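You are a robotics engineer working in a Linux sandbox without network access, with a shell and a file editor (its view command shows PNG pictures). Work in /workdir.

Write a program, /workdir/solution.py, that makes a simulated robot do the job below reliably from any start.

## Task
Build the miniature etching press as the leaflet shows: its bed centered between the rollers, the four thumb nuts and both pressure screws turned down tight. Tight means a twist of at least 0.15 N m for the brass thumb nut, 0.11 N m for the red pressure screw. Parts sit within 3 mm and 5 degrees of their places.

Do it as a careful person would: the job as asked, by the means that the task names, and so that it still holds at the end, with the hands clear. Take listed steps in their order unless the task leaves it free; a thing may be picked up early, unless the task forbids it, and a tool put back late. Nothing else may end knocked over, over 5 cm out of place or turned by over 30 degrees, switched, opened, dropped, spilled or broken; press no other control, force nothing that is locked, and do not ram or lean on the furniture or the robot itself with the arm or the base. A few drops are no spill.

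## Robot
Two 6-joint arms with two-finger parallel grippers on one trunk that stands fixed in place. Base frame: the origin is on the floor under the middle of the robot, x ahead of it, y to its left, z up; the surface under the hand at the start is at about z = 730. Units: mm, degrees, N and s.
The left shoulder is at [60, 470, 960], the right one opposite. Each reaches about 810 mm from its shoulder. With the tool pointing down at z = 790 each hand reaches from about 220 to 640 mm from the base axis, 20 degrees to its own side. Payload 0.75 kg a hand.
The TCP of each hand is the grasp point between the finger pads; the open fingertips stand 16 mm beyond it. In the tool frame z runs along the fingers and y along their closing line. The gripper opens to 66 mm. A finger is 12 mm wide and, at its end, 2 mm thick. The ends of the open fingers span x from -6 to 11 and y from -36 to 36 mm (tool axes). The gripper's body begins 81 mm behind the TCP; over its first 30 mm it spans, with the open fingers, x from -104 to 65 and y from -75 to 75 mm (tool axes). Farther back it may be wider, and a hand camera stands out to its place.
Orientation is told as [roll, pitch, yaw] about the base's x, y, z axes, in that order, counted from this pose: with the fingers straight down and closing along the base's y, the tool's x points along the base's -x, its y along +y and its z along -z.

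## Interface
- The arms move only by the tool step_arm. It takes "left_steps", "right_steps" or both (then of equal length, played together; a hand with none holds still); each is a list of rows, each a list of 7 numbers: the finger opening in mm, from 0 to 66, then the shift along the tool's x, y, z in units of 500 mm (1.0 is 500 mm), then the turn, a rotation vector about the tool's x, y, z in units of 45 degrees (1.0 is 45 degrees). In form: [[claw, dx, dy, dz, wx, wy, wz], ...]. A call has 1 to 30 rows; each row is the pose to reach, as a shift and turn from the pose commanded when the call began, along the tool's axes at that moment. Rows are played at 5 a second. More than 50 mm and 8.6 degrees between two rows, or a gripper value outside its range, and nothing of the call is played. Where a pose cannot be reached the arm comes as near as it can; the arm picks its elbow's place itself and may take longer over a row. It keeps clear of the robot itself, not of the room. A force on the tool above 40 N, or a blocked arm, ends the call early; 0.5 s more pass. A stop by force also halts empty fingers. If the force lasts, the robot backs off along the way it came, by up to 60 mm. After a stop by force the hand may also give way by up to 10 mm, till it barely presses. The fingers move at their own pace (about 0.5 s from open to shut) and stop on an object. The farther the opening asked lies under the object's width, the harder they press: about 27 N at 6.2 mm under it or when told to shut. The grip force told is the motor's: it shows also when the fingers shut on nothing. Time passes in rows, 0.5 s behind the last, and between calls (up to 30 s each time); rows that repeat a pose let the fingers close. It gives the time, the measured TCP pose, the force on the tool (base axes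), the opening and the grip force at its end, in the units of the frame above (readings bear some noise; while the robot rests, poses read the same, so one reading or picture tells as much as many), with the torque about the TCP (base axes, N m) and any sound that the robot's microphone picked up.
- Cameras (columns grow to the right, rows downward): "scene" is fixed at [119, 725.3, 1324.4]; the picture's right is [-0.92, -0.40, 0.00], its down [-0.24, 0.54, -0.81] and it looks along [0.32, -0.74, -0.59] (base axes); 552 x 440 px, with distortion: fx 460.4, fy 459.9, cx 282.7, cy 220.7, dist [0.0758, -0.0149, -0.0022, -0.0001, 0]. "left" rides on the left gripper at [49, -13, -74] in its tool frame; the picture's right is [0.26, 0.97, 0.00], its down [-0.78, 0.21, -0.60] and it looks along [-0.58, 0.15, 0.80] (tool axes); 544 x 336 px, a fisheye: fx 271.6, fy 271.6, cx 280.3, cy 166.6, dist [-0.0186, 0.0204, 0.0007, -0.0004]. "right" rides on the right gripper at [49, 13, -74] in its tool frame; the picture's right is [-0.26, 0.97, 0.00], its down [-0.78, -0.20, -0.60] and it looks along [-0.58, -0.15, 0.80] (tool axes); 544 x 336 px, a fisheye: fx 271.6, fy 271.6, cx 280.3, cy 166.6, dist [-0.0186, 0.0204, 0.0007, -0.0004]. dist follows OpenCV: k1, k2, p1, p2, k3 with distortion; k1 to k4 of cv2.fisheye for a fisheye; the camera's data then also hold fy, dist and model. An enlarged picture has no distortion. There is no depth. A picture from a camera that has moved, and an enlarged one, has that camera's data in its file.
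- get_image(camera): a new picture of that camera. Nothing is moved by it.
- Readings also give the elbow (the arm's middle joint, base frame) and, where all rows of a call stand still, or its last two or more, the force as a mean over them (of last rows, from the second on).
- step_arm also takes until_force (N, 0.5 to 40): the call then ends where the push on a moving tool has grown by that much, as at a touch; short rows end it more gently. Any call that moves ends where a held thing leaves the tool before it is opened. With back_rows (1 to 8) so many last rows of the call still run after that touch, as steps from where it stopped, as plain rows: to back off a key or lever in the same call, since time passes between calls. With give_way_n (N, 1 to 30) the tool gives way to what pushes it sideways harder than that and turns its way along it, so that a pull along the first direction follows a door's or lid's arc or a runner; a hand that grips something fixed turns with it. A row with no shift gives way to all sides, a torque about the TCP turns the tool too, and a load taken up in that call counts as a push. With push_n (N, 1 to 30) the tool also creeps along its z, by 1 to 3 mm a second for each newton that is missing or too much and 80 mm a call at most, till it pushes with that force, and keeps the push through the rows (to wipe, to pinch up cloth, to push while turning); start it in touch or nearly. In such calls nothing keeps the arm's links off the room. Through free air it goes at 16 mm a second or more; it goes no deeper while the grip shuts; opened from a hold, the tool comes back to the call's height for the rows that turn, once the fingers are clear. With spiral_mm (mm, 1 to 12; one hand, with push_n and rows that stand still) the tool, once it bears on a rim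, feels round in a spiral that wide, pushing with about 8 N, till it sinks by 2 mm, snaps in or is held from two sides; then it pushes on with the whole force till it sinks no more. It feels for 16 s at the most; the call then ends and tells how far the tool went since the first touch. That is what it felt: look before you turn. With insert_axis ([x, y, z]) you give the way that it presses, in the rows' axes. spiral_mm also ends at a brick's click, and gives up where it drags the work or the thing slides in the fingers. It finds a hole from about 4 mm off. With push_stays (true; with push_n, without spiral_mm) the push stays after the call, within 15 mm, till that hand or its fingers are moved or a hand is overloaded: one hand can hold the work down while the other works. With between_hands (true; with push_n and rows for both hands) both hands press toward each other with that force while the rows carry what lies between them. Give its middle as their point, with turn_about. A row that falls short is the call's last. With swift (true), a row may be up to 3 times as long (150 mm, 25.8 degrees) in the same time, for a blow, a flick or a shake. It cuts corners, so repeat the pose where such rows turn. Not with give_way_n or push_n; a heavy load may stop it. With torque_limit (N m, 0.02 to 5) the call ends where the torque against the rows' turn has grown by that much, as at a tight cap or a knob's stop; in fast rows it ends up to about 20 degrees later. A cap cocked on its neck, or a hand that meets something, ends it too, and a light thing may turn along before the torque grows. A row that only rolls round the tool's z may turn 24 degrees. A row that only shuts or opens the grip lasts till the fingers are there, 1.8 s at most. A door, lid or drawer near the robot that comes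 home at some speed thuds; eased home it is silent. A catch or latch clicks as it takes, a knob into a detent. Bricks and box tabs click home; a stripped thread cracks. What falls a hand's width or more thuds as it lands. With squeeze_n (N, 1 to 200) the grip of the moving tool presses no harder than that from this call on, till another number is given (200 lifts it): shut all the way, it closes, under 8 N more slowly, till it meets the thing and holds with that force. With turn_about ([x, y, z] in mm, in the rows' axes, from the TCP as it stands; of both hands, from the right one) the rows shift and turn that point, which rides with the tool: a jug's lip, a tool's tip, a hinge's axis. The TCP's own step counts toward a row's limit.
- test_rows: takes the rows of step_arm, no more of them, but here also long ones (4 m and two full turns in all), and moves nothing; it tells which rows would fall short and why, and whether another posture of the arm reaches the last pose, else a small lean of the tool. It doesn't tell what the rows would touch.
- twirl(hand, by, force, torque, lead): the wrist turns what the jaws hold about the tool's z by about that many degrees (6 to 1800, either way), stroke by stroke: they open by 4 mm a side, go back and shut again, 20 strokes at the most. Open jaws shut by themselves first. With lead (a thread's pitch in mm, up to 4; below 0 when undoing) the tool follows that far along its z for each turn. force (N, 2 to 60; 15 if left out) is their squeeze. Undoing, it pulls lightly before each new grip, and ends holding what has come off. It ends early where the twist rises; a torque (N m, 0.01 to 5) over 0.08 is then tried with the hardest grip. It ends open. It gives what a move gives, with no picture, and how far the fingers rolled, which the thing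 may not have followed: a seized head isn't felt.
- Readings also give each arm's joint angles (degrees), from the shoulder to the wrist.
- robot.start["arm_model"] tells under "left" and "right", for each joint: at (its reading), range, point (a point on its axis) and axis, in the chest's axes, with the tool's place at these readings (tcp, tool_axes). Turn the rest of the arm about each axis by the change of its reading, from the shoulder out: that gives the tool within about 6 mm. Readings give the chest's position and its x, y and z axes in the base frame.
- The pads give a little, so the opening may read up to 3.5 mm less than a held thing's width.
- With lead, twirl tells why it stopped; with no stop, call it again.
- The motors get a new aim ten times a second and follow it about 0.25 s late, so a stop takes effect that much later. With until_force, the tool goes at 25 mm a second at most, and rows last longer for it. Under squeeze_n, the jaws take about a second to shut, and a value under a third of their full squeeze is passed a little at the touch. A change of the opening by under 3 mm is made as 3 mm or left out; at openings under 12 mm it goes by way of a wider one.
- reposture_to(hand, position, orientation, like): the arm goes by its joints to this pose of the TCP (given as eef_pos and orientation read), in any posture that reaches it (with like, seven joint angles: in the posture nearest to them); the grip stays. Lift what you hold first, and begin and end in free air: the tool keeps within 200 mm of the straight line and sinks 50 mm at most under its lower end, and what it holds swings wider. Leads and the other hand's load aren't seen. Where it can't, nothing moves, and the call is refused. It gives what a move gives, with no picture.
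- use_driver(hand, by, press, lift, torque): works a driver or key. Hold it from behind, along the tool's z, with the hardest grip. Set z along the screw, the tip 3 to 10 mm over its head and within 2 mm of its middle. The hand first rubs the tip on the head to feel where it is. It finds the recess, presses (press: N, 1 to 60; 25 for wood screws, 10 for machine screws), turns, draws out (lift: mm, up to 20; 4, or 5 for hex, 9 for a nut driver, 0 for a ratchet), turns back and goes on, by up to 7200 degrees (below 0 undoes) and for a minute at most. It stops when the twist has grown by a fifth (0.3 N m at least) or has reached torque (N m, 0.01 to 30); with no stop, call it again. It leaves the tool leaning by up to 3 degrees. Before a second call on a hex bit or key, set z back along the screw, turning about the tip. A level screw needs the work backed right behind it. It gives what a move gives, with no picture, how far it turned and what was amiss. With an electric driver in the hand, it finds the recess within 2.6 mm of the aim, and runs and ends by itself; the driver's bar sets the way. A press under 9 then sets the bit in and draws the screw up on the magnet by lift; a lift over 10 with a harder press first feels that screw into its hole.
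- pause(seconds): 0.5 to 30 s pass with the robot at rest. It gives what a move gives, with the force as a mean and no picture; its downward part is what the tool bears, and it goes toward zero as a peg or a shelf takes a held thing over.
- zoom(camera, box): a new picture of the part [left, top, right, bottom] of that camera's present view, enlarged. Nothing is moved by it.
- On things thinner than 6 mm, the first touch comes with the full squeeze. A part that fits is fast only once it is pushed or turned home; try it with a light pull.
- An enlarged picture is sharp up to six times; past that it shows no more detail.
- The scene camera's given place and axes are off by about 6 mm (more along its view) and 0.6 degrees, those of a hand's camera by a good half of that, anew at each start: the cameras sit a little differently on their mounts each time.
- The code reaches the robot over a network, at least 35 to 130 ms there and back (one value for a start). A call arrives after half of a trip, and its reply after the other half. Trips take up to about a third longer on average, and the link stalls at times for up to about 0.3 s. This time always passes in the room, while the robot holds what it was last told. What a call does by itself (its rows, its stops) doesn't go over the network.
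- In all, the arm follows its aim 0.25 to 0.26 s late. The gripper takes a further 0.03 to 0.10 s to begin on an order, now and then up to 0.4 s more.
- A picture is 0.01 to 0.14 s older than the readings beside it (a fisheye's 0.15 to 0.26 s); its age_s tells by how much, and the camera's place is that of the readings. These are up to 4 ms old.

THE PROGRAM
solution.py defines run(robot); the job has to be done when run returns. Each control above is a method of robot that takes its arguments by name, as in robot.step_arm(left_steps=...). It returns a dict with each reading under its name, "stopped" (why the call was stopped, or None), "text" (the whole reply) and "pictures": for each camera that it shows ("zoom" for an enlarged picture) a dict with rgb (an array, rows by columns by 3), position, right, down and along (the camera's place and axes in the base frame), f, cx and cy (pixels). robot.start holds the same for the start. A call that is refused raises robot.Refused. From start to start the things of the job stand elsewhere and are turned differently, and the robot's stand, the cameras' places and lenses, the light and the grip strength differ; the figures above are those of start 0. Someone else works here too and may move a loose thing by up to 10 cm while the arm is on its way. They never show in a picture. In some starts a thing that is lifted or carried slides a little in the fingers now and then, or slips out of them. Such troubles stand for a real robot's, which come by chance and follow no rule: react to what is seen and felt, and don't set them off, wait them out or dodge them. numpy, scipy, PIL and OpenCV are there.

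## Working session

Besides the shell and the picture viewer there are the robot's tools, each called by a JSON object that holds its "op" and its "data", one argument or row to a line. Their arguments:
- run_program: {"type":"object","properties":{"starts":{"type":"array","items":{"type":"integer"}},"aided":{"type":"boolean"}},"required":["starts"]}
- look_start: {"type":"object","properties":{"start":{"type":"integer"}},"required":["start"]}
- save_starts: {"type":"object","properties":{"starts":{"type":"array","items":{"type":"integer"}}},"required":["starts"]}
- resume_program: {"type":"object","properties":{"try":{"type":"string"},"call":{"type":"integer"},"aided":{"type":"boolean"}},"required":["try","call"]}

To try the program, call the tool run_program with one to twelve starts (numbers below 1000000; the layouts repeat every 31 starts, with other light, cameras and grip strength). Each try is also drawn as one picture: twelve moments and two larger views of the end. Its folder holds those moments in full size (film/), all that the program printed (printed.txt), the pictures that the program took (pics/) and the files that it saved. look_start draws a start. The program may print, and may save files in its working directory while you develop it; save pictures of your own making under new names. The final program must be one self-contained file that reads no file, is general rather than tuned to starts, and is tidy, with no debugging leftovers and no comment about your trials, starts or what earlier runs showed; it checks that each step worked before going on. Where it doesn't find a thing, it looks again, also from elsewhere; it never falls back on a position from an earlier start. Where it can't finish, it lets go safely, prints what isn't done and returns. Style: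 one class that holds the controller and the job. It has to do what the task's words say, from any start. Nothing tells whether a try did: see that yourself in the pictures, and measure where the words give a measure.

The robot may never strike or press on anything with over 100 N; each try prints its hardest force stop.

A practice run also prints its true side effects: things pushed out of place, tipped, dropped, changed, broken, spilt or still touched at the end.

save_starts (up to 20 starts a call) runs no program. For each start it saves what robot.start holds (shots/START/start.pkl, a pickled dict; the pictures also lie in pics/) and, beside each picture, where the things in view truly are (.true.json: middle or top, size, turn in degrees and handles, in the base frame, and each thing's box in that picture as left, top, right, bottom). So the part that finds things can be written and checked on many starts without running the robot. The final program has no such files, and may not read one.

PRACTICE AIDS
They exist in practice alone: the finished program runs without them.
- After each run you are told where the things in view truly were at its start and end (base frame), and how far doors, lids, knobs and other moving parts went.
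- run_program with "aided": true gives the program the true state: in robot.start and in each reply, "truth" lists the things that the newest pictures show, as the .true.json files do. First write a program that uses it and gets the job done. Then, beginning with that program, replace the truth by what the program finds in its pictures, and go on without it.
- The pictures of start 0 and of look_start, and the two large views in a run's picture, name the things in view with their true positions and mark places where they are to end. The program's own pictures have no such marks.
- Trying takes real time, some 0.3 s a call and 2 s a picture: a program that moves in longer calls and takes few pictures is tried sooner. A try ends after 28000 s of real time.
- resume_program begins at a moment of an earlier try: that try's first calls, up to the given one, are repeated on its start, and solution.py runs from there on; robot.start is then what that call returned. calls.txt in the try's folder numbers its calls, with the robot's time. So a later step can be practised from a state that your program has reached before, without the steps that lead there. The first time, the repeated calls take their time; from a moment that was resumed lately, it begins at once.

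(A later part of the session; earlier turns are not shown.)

```bash
cd /workdir; wc -l src/*; cat build.sh
```

```text
   130 src/a_geo.py
   317 src/b_shape.py
   207 src/c_vis.py
   187 src/d_core.py
   403 src/e_look.py
   562 src/f_plan.py
   172 src/g_job.py
  1978 total
#!/bin/sh
cd /workdir; cat src/[a-z]_*.py > dev/lib.py
if [ -n "$1" ]; then cat dev/lib.py dev/harness.py dev/$1.py > solution.py; else cp dev/lib.py solution.py; fi
python3 -m py_compile solution.py
```

```bash
cd /workdir; cat src/a_geo.py src/b_shape.py
```

```text
"""Builds the miniature etching press with two soft arms, guided by the hand cameras.

Poses are 4x4 matrices in mm; angles are in degrees.
"""
import re
from functools import lru_cache
from itertools import combinations, product
from types import SimpleNamespace as Record

import cv2
import numpy as np
from scipy.optimize import least_squares
from scipy.spatial import ConvexHull
from scipy.spatial.transform import Rotation

TABLE = 730.


# ---------------------------------------------------------------- poses

def rot(axis, degrees):
    c, s = np.cos(np.radians(degrees)), np.sin(np.radians(degrees))
    i, j = {'x': (1, 2), 'y': (2, 0), 'z': (0, 1)}[axis]
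    pose = np.eye(4)
    pose[i, i], pose[i, j], pose[j, i], pose[j, j] = c, -s, s, c
    return pose


def shift(x=0., y=0., z=0.):
    pose = np.eye(4)
    pose[:3, 3] = x, y, z
    return pose


def twist(v):
    """The pose for a shift and a rotation vector."""
    pose = shift(*v[:3])
    pose[:3, :3] = Rotation.from_rotvec(np.array(v[3:], float), degrees=True).as_matrix()
    return pose


def untwist(pose):
    return np.r_[pose[:3, 3], Rotation.from_matrix(pose[:3, :3]).as_rotvec(degrees=True)]


def inv(pose):
    back = np.eye(4)
    back[:3, :3] = pose[:3, :3].T
    back[:3, 3] = -pose[:3, :3].T @ pose[:3, 3]
    return back


def apply(pose, points):
    return np.asarray(points, float) @ pose[:3, :3].T + pose[:3, 3]


def unit(v):
    v = np.asarray(v, float)
    return v / (np.linalg.norm(v, axis=-1, keepdims=True) + 1e-12)


def norm(v):
    return float(np.linalg.norm(v))


def wrap(angle, period=360.):
    return (angle + period / 2) % period - period / 2


def angle(a, b):
    return float(np.degrees(np.arccos(np.clip(unit(a) @ unit(b), -1, 1))))


def heading(v):
    return float(np.degrees(np.arctan2(v[1], v[0])))


def placed(pose, position):
    """The same orientation at another position."""
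    return shift(*(np.asarray(position, float) - pose[:3, 3])) @ pose


def aligned(pose, own, way):
    """The pose, turned about its origin as little as it takes to point its vector `own` along `way`."""
    now = pose[:3, :3] @ own + 1e-8
    return placed(twist([0, 0, 0, *unit(np.cross(now, way)) * angle(now, way)]) @ pose, pose[:3, 3])


def blend(a, b, share):
    return a @ twist(untwist(inv(a) @ b) * share)


UP = np.array([0., 0., 1.])
DOWN = rot('y', 180)
NUDGES = [twist(.01 * row) for row in np.eye(6)]


# ---------------------------------------------------------------- the arms' links

UPPER_ARM, FOREARM, HAND = np.array([60., 0., 300.]), 300., 199.8
JOINT_LOW, JOINT_HIGH = np.array([-170, -95, 24, -165, 14, -168.]), np.array([170, 69, 170, 165, 120, 168.])


def shoulder(side):
    return np.array([60., 470. * side, 960.])


def forward(side, q):
    return (shift(*shoulder(side)) @ rot('z', -side * q[0]) @ rot('y', q[1]) @ shift(*UPPER_ARM) @ rot('y', q[2])
            @ shift(z=FOREARM) @ rot('z', -side * q[3]) @ rot('y', q[4]) @ rot('z', -side * q[5]) @ shift(z=HAND))


def wrist(side, pose):
    """The wrist as seen from the shoulder."""
    return pose[:3, 3] - HAND * pose[:3, 2] - shoulder(side)


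def inverse(side, pose):
    w, upper = wrist(side, pose), norm(UPPER_ARM)
    crook = np.arctan2(UPPER_ARM[0], UPPER_ARM[2])
    bend = np.arccos(np.clip((w @ w - upper ** 2 - FOREARM ** 2) / (2 * upper * FOREARM), -1, 1))
    lean = np.arctan2(np.hypot(w[0], w[1]), w[2]) - np.arctan2(FOREARM * np.sin(bend), upper + FOREARM * np.cos(bend))
    rest = (rot('z', heading(w)) @ rot('y', np.degrees(lean + bend))).T @ pose
    return np.array([-side * heading(w), np.degrees(lean - crook), np.degrees(bend + crook), -side * heading(rest[:2, 2]),
                     angle(rest[:3, 2], UP), -side * heading([-rest[2, 0], rest[2, 1]])])


def joint_way(side, start, goal):
    return [forward(side, q) for q in np.linspace(inverse(side, start), inverse(side, goal), 13)]


# ---------------------------------------------------------------- shapes made of convex pieces

def piece(corners=None, lines=(), rings=(), rods=()):
    hulls = [] if corners is None else [np.asarray(corners, float)]
    return Record(hulls=hulls, solids=[np.unique(ConvexHull(h).equations.round(5), axis=0) for h in hulls],
                  lines=list(lines), rings=list(rings), rods=list(rods))


def join(*pieces):
    shape = Record(**{key: sum((getattr(p, key) for p in pieces), []) for key in ('hulls', 'solids', 'lines', 'rings', 'rods')})
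    shape.corners, shape.samples = np.concatenate(shape.hulls), {}
    shape.radius = np.linalg.norm(shape.corners, axis=1).max()
    return shape


def loft(a, b):
    """The solid between two outlines with matching corners."""
    a, b = np.array(a, float), np.array(b, float)
    return piece(np.r_[a, b], [line for i in range(len(a)) for line in ((a[i], a[i - 1]), (b[i], b[i - 1]), (a[i], b[i]))])


def prism(outline, y0, y1):
    return loft(*([(x, y, z) for x, z in outline] for y in (y0, y1)))


def block(x0, x1, y0, y1, z0, z1):
    return prism([(x0, z0), (x1, z0), (x1, z1), (x0, z1)], y0, y1)


def circle(centre, axis, radius):
    u = unit(np.cross(axis, [1, .1, .2])) * radius
    return np.array(centre, float), u, np.cross(unit(axis), u)


def ring(centre, radius):
    return piece(rings=[circle(centre, UP, radius)])


def rod(a, b, radius, rims=(0, 1)):
    a, b = np.array(a, float), np.array(b, float)
    _, u, v = circle(a, b - a, radius)
    t = np.arange(16)[:, None] * np.pi / 8
    rim = np.cos(t) * u + np.sin(t) * v
    return piece(np.r_[a + rim, b + rim], rings=[((a, b)[i], u, v) for i in rims], rods=[(a, b, radius)])


def spaced(a, b, step):
    n = int(norm(b - a) / step + .5)
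    return a + (b - a) * ((np.arange(n) + .75) / (n + .5))[:, None]


def edges(shape, step, eye=None):
    """Points on a shape's edges, and on the outlines of its rods as seen from eye, with their directions."""
    if step not in shape.samples:
        points = [spaced(a, b, step) for a, b in shape.lines]
        ways = [np.tile(unit(b - a), (len(p), 1)) for p, (a, b) in zip(points, shape.lines)]
        for centre, u, v in shape.rings:
            n = max(10, int(2 * np.pi * norm(u) / step))
            t = np.arange(n)[:, None] * 2 * np.pi / n
            points.append(centre + np.cos(t) * u + np.sin(t) * v)
            ways.append(unit(np.cos(t) * v - np.sin(t) * u))
        shape.samples[step] = np.concatenate(points), np.concatenate(ways)
    points, ways = ([part] for part in shape.samples[step])
    for a, b, radius in shape.rods if eye is not None else ():
        axis, spine = unit(b - a), spaced(a, b, step)
        out = eye - a - axis * ((eye - a) @ axis)
        c = min(radius / (norm(out) + 1e-9), 1.)
        for s in (-1, 1):
            points.append(spine + radius * (c * unit(out) + s * np.sqrt(1 - c * c) * np.cross(axis, unit(out))))
            ways.append(np.tile(axis, (len(spine), 1)))
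    return np.concatenate(points), np.concatenate(ways)


def hides(shape, points, eye, grow):
    """Which of the points the shape, grown by so much, hides from eye (all in its own axes)."""
    hidden = np.zeros(len(points), bool)
    for planes in shape.solids:
        near = points @ planes[:, :3].T + planes[:, 3] - grow
        slope = planes[:, :3] @ eye + planes[:, 3] - grow - near
        cut = -near / np.where(np.abs(slope) < 1e-9, 1e-9, slope)
        hidden |= np.where(slope < 0, cut, 0).max(1) < np.where(slope >= 0, cut, 1).min(1)
    return hidden


def gap(a, pose_a, b, pose_b, enough=25.):
    """About how much room there is between two shapes; below zero they overlap."""
    room = enough
    for first, second, into in ((a, b, inv(pose_b) @ pose_a), (b, a, inv(pose_a) @ pose_b)):
        points = apply(into, np.r_[first.corners, edges(first, 4.)[0]])
        points = points[((points > second.corners.min(0) - room) & (points < second.corners.max(0) + room)).all(1)]
        for planes in second.solids if len(points) else ():
            room = min(room, (points @ planes[:, :3].T + planes[:, 3]).max(1).min())
    return room


CRADLE = 25.


def frame_shape():
    pieces = [block(-85, 85, -60, 60, 0, 9.5)]
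    for y in (-1, 1):
        pieces.append(block(-10.6, 10.6, y * 36.2, y * 48, 9.5, 17.9))
        for x in (-1, 1):
            pieces += [prism([(x * 10.6, 9.5), (x * 48, 9.5), (x * 40, 82.2), (x * 10.6, 82.2)], y * 36.2, y * 48),
                       rod((x * 30, y * 42, 82.2), (x * 30, y * 42, 103), 2.9, rims=(0,)), ring((x * 30, y * 42, 104), 2.2),
                       block(x * 62.9, x * 73.6, y * 29.5, y * 35.7, 9.5, 47.2)]
    return join(*pieces, *(block(x * 62.2, x * 74, -29.5, 29.5, 9.5, 43.2) for x in (-1, 1)))


def bearing_shape(half, floor, throat, mouth, flare, up):
    """A flanged U whose mouth points along up * z; floor and flare are heights from its back."""
    back, top = -up * half, up * half
    pieces = []
    for y0, y1, x in ((-9.5, -6.5, 13.9), (6.5, 9.5, 13.9), (-6.5, 6.5, 10.)):
        pieces.append(block(-x, x, y0, y1, back, back + up * floor))
        pieces += [prism([(s * throat, back + up * floor), (s * x, back + up * floor), (s * x, top), (s * mouth, top),
                          (s * throat, back + up * flare)], y0, y1) for s in (-1, 1)]
    return join(*pieces)


def bridge_shape():
    return join(block(-42, 42, -8, 8, -5, 4.9), rod((0, 0, 4.9), (0, 0, 8.1), 6.8), ring((0, 0, 8.1), 2.75),
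                ring((0, 0, 8.1), 4.05), *(ring((x, 0, z), 3.43) for x in (-30, 0, 30) for z in (-5, 4.9)))


def nut_shape():
    return join(rod((0, 0, -7), (0, 0, -2), 4.12, rims=(0,)), rod((0, 0, -6.2), (0, 0, -3.7), 6.5), rod((0, 0, -2.1), (0, 0, 6.2), 10.),
                *(ring((0, 0, z), radius) for z, radius in ((7, 9.2), (7, 4.12), (6.2, 3.3), (-6.2, 3.3), (-7, 5.7))))


def screw_shape():
    return join(rod((0, 0, -22), (0, 0, -6), 3., rims=(0,)), rod((0, 0, -6), (0, 0, 12), 6., rims=(0,)),
                rod((0, 0, 12), (0, 0, 21.1), 13.), ring((0, 0, 22), 12.13))


def roller_shape(wheel, x=0., z=0.):
    rods = [(-31, 31, 13., (0, 1)), (31, 53.7, 4.95, (1,)), (-31, -62 if wheel else -53.7, 4.95, (1,))]
    rods += [(-62, -73.8, 21.2, (0, 1))] * wheel
    return join(*(rod((x, start, z), (x, end, z), radius, rims) for start, end, radius, rims in rods))


def finger_point(x, up, side, opening, outer):
    return np.array([x, side * (opening / 2 + (min(1.6 + .44 * up, 16 + .12 * up) if outer else .05 + .095 * up)), 16 - up])


def finger_outline(up, back, front, side, opening):
    return [finger_point(x, up, side, opening, outer) for x, outer in ((back, 0), (front, 0), (front, 1), (back, 1))]


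def tip_shape(opening):
    """The tapering ends of both fingers, in the tool's axes."""
    pieces = []
    for side in (-1, 1):
        a, b = (finger_outline(up, -1.5 - .344 * up, 8.4 + .2 * up, side, opening) for up in (0, 42))
        window = [(finger_point(2.35, 18, side, opening, 0), finger_point(x, 42, side, opening, 0)) for x in (7.25, -6.05)]
        pieces.append(piece(a + b, [*zip(a, b), *window, (a[0], a[1]), (a[1], a[2])]))
    return join(*pieces)


@lru_cache(None)
def finger_shape(opening):
    levels = (42, -16, 17), (49, -18, 19), (56, -20, 26.5), (66, -23, 28.5), (80, -24, 17), (97, -22, 20)
    return join(tip_shape(opening), *(loft(finger_outline(*low, side, opening), finger_outline(*high, side, opening))
                                      for side in (-1, 1) for low, high in zip(levels, levels[1:])))


@lru_cache(None)
def hand_shape(opening):
    """Fingers, their rail, the wrist, the camera and the housing opposite it."""
    return join(finger_shape(opening), block(-22, 22, -75, 75, -108, -81), block(-28, 28, -32, 32, -200, -108),
                block(40, 65, -23, 23, -94, -68), block(-104, -28, -28, 28, -155, -105))


@lru_cache(None)
def rest_shape(*cradles):
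    """The rollers' rest, with a roller in each of the cradles that are given by their x."""
    return join(block(-62, 62, -58, 58, 0, 6), *(block(-55, 55, y - 3, y + 3, 6, 20) for y in (-43, 43)),
                *(block(x - 3.9, x + 3.9, y - 3, y + 3, 20, 26.6) for x in (-43.6, -24.4, 24.4, 43.6) for y in (-43, 43)),
                *(roller_shape(x < 0, x, CRADLE) for x in cradles))


def screw_block_shape():
    return join(block(-50, 50, -18, 18, 0, 22), *(ring((x, 0, 22), 3.6) for x in (-26, 26)))


def grasps(point, width, turn=0, tilts=(0,), cost=0., lead=3.4, deep=0., skews=(0,), roll=0):
    """Tool poses in a thing's axes with the fingertips at a point, closing along its y axis turned by `turn`.

    Fingers that come askew turn the thing square as they shut.
    """
    tools = [shift(*point) @ rot('z', turn) @ rot('x', roll) @ rot('y', tilt) @ DOWN @ rot('z', flip) @ shift(-lead, 0, deep - 16)
             for tilt in tilts for flip in (0, 180)]
    return [Record(tool=rot('z', skew) @ tool, grip=inv(tool), width=width, opening=min(width + (14 if abs(skew) < 30 else 50), 66),
                   skew=skew, cost=cost + abs(skew) / 3) for tool in tools for skew in skews]


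def lying(height, axis='x', degrees=0.):
    return shift(z=height) @ rot(axis, degrees)


ALL_ROUND, HALF_TURN = range(0, 360, 10), [np.eye(4), rot('z', 180)]
SPINS, ROLLS = [rot('z', a) for a in range(0, 360, 15)], [rot('y', a) for a in ALL_ROUND]
LEANS, FROM_ABOVE, FROM_BELOW = (0, -10, 10, -20, 20), range(-50, 51, 10), range(130, 231, 10)

# The sorts of things. area: of its patch of colour in mm^2; middle: of that patch; alike: turns that leave it the same;
# rests: the ways it can lie, the usual one first; grasps: for putting it in place, the first also for turning it down;
# handles: only for moving it about;
# pinch: how far under its width the fingers shut to spin it; tight: the twist that it needs in N m.
FRAME = Record(name='frame', shape=frame_shape(), colour='blue', tint=.6, merit=.6, count=1, area=(9000, 60000), middle=(0, 0, 30),
               alike=HALF_TURN, rests=[lying(0)], grasps=[], handles=[])
LOWER = Record(name='lower bearing', shape=bearing_shape(8.9, 6.6, 5.4, 7.6, 13.8, 1), colour='brass', tint=.5, merit=.6, count=2,
               area=(150, 1500), middle=(0, 0, 0), alike=HALF_TURN,
               rests=[lying(9), lying(9.5, 'x', 90), lying(14, 'y', 90), lying(9, 'x', 180)],
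               grasps=grasps((0, 0, -5.5), 19, 0, (0, -10, 10)),
               handles=grasps((0, 0, -5), 19, 0, ALL_ROUND, skews=LEANS) + grasps((0, 7, 0), 27.8, 90, ALL_ROUND, 1, skews=LEANS))
UPPER = Record(name='upper bearing', shape=bearing_shape(10.9, 9.4, 5.55, 8.65, 16, -1), colour='grey', tint=.3, merit=.6, count=2,
               area=(200, 1700), middle=(0, 0, 0), alike=HALF_TURN,
               rests=[lying(11), lying(9.5, 'x', 90), lying(14, 'y', 90), lying(11, 'x', 180)],
               grasps=grasps((0, 0, 5), 19, 0, (0, -10, 10)),
               handles=grasps((0, 0, 5), 19, 0, ALL_ROUND, skews=LEANS) + grasps((0, 7, 0), 27.8, 90, ALL_ROUND, 1, skews=LEANS))
BRIDGE = Record(name='bridge', shape=bridge_shape(), colour='blue', tint=.6, merit=.6, count=2, area=(350, 2800), middle=(0, 0, 0),
                alike=HALF_TURN, rests=[lying(5), lying(8, 'x', 90), lying(8, 'x', 180)],
                grasps=grasps((0, 0, -1.5), 16, 0, (0, -10, 10)),
                handles=grasps((0, 0, 0), 16, 0, ALL_ROUND, skews=LEANS) + grasps((20, 0, 0), 16, 0, ALL_ROUND, .5)
                + grasps((0, 0, 0), 16, 0, (-40, -30, 30, 40), skews=(-35, 35, -48, 48))
                + [grasp for x in (-17, 17) for grasp in grasps((x, -1.5, 0), 10, 0, FROM_ABOVE, roll=90)])
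NUT = Record(name='thumb nut', shape=nut_shape(), colour='brass', tint=.6, merit=.45, count=4, area=(40, 800), middle=(0, 0, 0),
             alike=SPINS, rests=[lying(7), lying(8.8, 'x', 50), lying(9.7, 'x', 90), lying(7, 'x', 180)],
             grasps=grasps((0, 0, -1), 19.6, lead=1)[:1] + grasps((0, 0, 2), 19.6, 0, (10, 20, 30), 2, 2, 3),
             handles=grasps((0, 0, 2), 19.4, 0, ALL_ROUND, deep=3) + grasps((0, 0, .5), 19.4, 0, FROM_BELOW, 1, deep=2),
             pinch=5.5, tight=.15)
SCREW = Record(name='pressure screw', shape=screw_shape(), colour='red', tint=.5, merit=.45, count=2, area=(150, 1200), middle=(0, 0, 17),
               alike=SPINS, rests=[lying(28), lying(7.5, 'x', 73), lying(22, 'x', 180)],
               grasps=grasps((0, 0, 13), 25.6, lead=1)[:1] + grasps((0, 0, 16.5), 25.6, 0, (10, 20, 30), 2, 2, 4), pinch=4.3, tight=.11,
               handles=grasps((0, 0, 16.5), 25.4, 0, ALL_ROUND, deep=4.5) + grasps((0, 0, 18.5), 25.4, 0, ALL_ROUND, 3, deep=4)
               + grasps((0, -7, 17), 10, cost=10, roll=90) + grasps((0, 0, 6), 12, 0, FROM_BELOW, 5))
WHEEL = Record(name='handwheel roller', shape=roller_shape(True), colour='red', tint=0., merit=.55, count=1, area=(300, 2200),
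               middle=(0, -68, 0), alike=ROLLS, rests=[lying(15.6, 'x', -4.9)],
               grasps=grasps((0, -4, -4), 26, 90, LEANS), handles=grasps((0, -4, -4), 26, 90, FROM_ABOVE, skews=LEANS), cradle=-34)
ROLLER = Record(name='plain roller', shape=roller_shape(False), colour='grey', tint=0., merit=.6, count=1, area=(500, 3500),
                middle=(0, 0, 0), alike=ROLLS + [rot('z', 180) @ roll for roll in ROLLS], rests=[lying(13)],
                grasps=grasps((0, 0, -4), 26, 90, LEANS), handles=grasps((0, 0, -4), 26, 90, FROM_ABOVE, skews=LEANS), cradle=34)
BED = Record(name='bed', shape=join(block(-95, 95, -29, 29, -4, 4)), colour='orange', tint=.6, merit=.55, count=1, area=(5000, 16000),
             middle=(0, 0, 0), alike=HALF_TURN, rests=[lying(4)],
             grasps=grasps((53, 0, -1), 58, 0, (10, 20)) + grasps((85, 0, -1), 58, 0, (0, -10, 10, 20), 3),
             handles=[grasp for x in (0, 30, 55, 85) for grasp in grasps((x, 0, -1), 58, 0, FROM_ABOVE, x * x / 2000)])
REST = Record(name='roller rest', shape=rest_shape(), colour='wood', tint=.4, merit=.5, count=1, area=(2500, 20000), middle=(0, 0, 0),
              alike=HALF_TURN, rests=HALF_TURN, grasps=grasps((0, 43, 12), 6, 0, FROM_ABOVE), handles=[])
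BLOCK = Record(name='screw block', shape=screw_block_shape(), colour='wood', tint=.5, merit=.55, count=1, area=(900, 7000),
               middle=(0, 0, 15), alike=HALF_TURN, rests=[lying(0)], grasps=[], handles=[])
KINDS = FRAME, BED, BRIDGE, LOWER, UPPER, NUT, SCREW, WHEEL, ROLLER, BLOCK, REST


def seats(kind, places, height, entry, drop=0., slack=(2.4, 2.4, 2.4)):
    """Places in the frame's axes. A part first meets the frame at the height `entry`, is lowered till `drop` above its
    place, and counts as seated when seen within `slack` of it."""
    return [Record(kind=kind, pose=shift(x, y, height), entry=entry - height, drop=drop, slack=slack) for x, y in places]


MIDDLE, SIDES, STUDS = [(0, 0)], [(0, -42), (0, 42)], [(30, 42), (-30, 42), (30, -42), (-30, -42)]
LAID = (seats(LOWER, SIDES, 26.9, 91.2) + seats(WHEEL, MIDDLE, 29.6, 49) + seats(BED, MIDDLE, 47.2, 51.3, slack=(1.8, 2.4, 2.4))
        + seats(ROLLER, MIDDLE, 64.2, 66, 1, (3, 1.5, 7)) + seats(UPPER, SIDES, 67.6, 93.2, 12) + seats(BRIDGE, SIDES, 87.2, 109))
BED_SEAT, ROLLER_SEAT, FIRST_UPPER = LAID[3:6]
ROLLER_TOP = TABLE + 77.2
SCREWED = seats(NUT, STUDS, 99.1, 111, 7, (3, 3, 4)) + seats(SCREW, SIDES, 101, 117.2, 6.5, (3, 3, 5.3))
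HOLES = seats(SCREW, [(-26, 0), (26, 0)], 28, 44, 1)
TOPPLING = {BRIDGE.name: [lying(9.1, 'x', 42), lying(10.4, 'x', 128)], SCREW.name: [lying(16.5, 'x', 100)]}
PRESSES = grasps((0, 0, 10.9), 0, 0, (0, -10, 10)) + grasps((0, 0, 10.9), 0, 90, (0, -10, 10))
PLATFORM = join(block(-100, 185, -700, 700, 600, 843))


def a_thing(kind, pose, host=None):
    """A thing on the table, or one that rides on a host and has its pose given in the host's axes."""
    return Record(kind=kind, shape=kind.shape, pose=host.pose @ pose if host else pose, host=host, seat=pose if host else None, done=False)


def is_movable(thing):
    return bool(thing.kind.handles) and not thing.host


def can_tumble(kind):
    return len(kind.rests) > 2


def home_side(kind):
    """The side whose arm usually handles that kind."""
    return 1 if kind in (LOWER, UPPER, BRIDGE, BED) else -1


def wrist_reach(frame, seat, side):
    """How far from its shoulder the wrist of an upright hand is over a seat."""
    return norm(apply(frame @ seat.pose, [0, 0, seat.entry + HAND + 15]) - shoulder(side))


def nearest_alike(kind, pose, other):
    """Of the poses that put a thing just where `pose` does, the one turned most like `other`."""
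    if kind.alike is SPINS:
        return aligned(placed(other, pose[:3, 3]), UP, pose[:3, 2])
    if kind in (WHEEL, ROLLER):
        way = pose[:3, 1] * (np.sign(pose[:3, 1] @ other[:3, 1]) if kind is ROLLER else 1)
        return aligned(placed(other, pose[:3, 3]), [0, 1, 0], way)
    return max((pose @ turn for turn in kind.alike), key=lambda p: np.trace(p[:3, :3].T @ other[:3, :3]))


def difference(kind, pose, other):
    """How far apart two poses of a thing are, in mm and degrees."""
    way = untwist(inv(nearest_alike(kind, pose, other)) @ other)
    return norm(way[:3]), norm(way[3:])


def is_home(pose, seat):
    """Whether a part with this pose in the frame's axes is in its place; the plain roller has to be so at both ends."""
    off = np.abs((pose - seat.pose)[:3, 3])
    if seat.kind is ROLLER:
        off[0] += 42 * abs(pose[0, 1])
    return np.linalg.norm(off / seat.slack, 4) < 1 and difference(seat.kind, pose, seat.pose)[1] < 3.5
```

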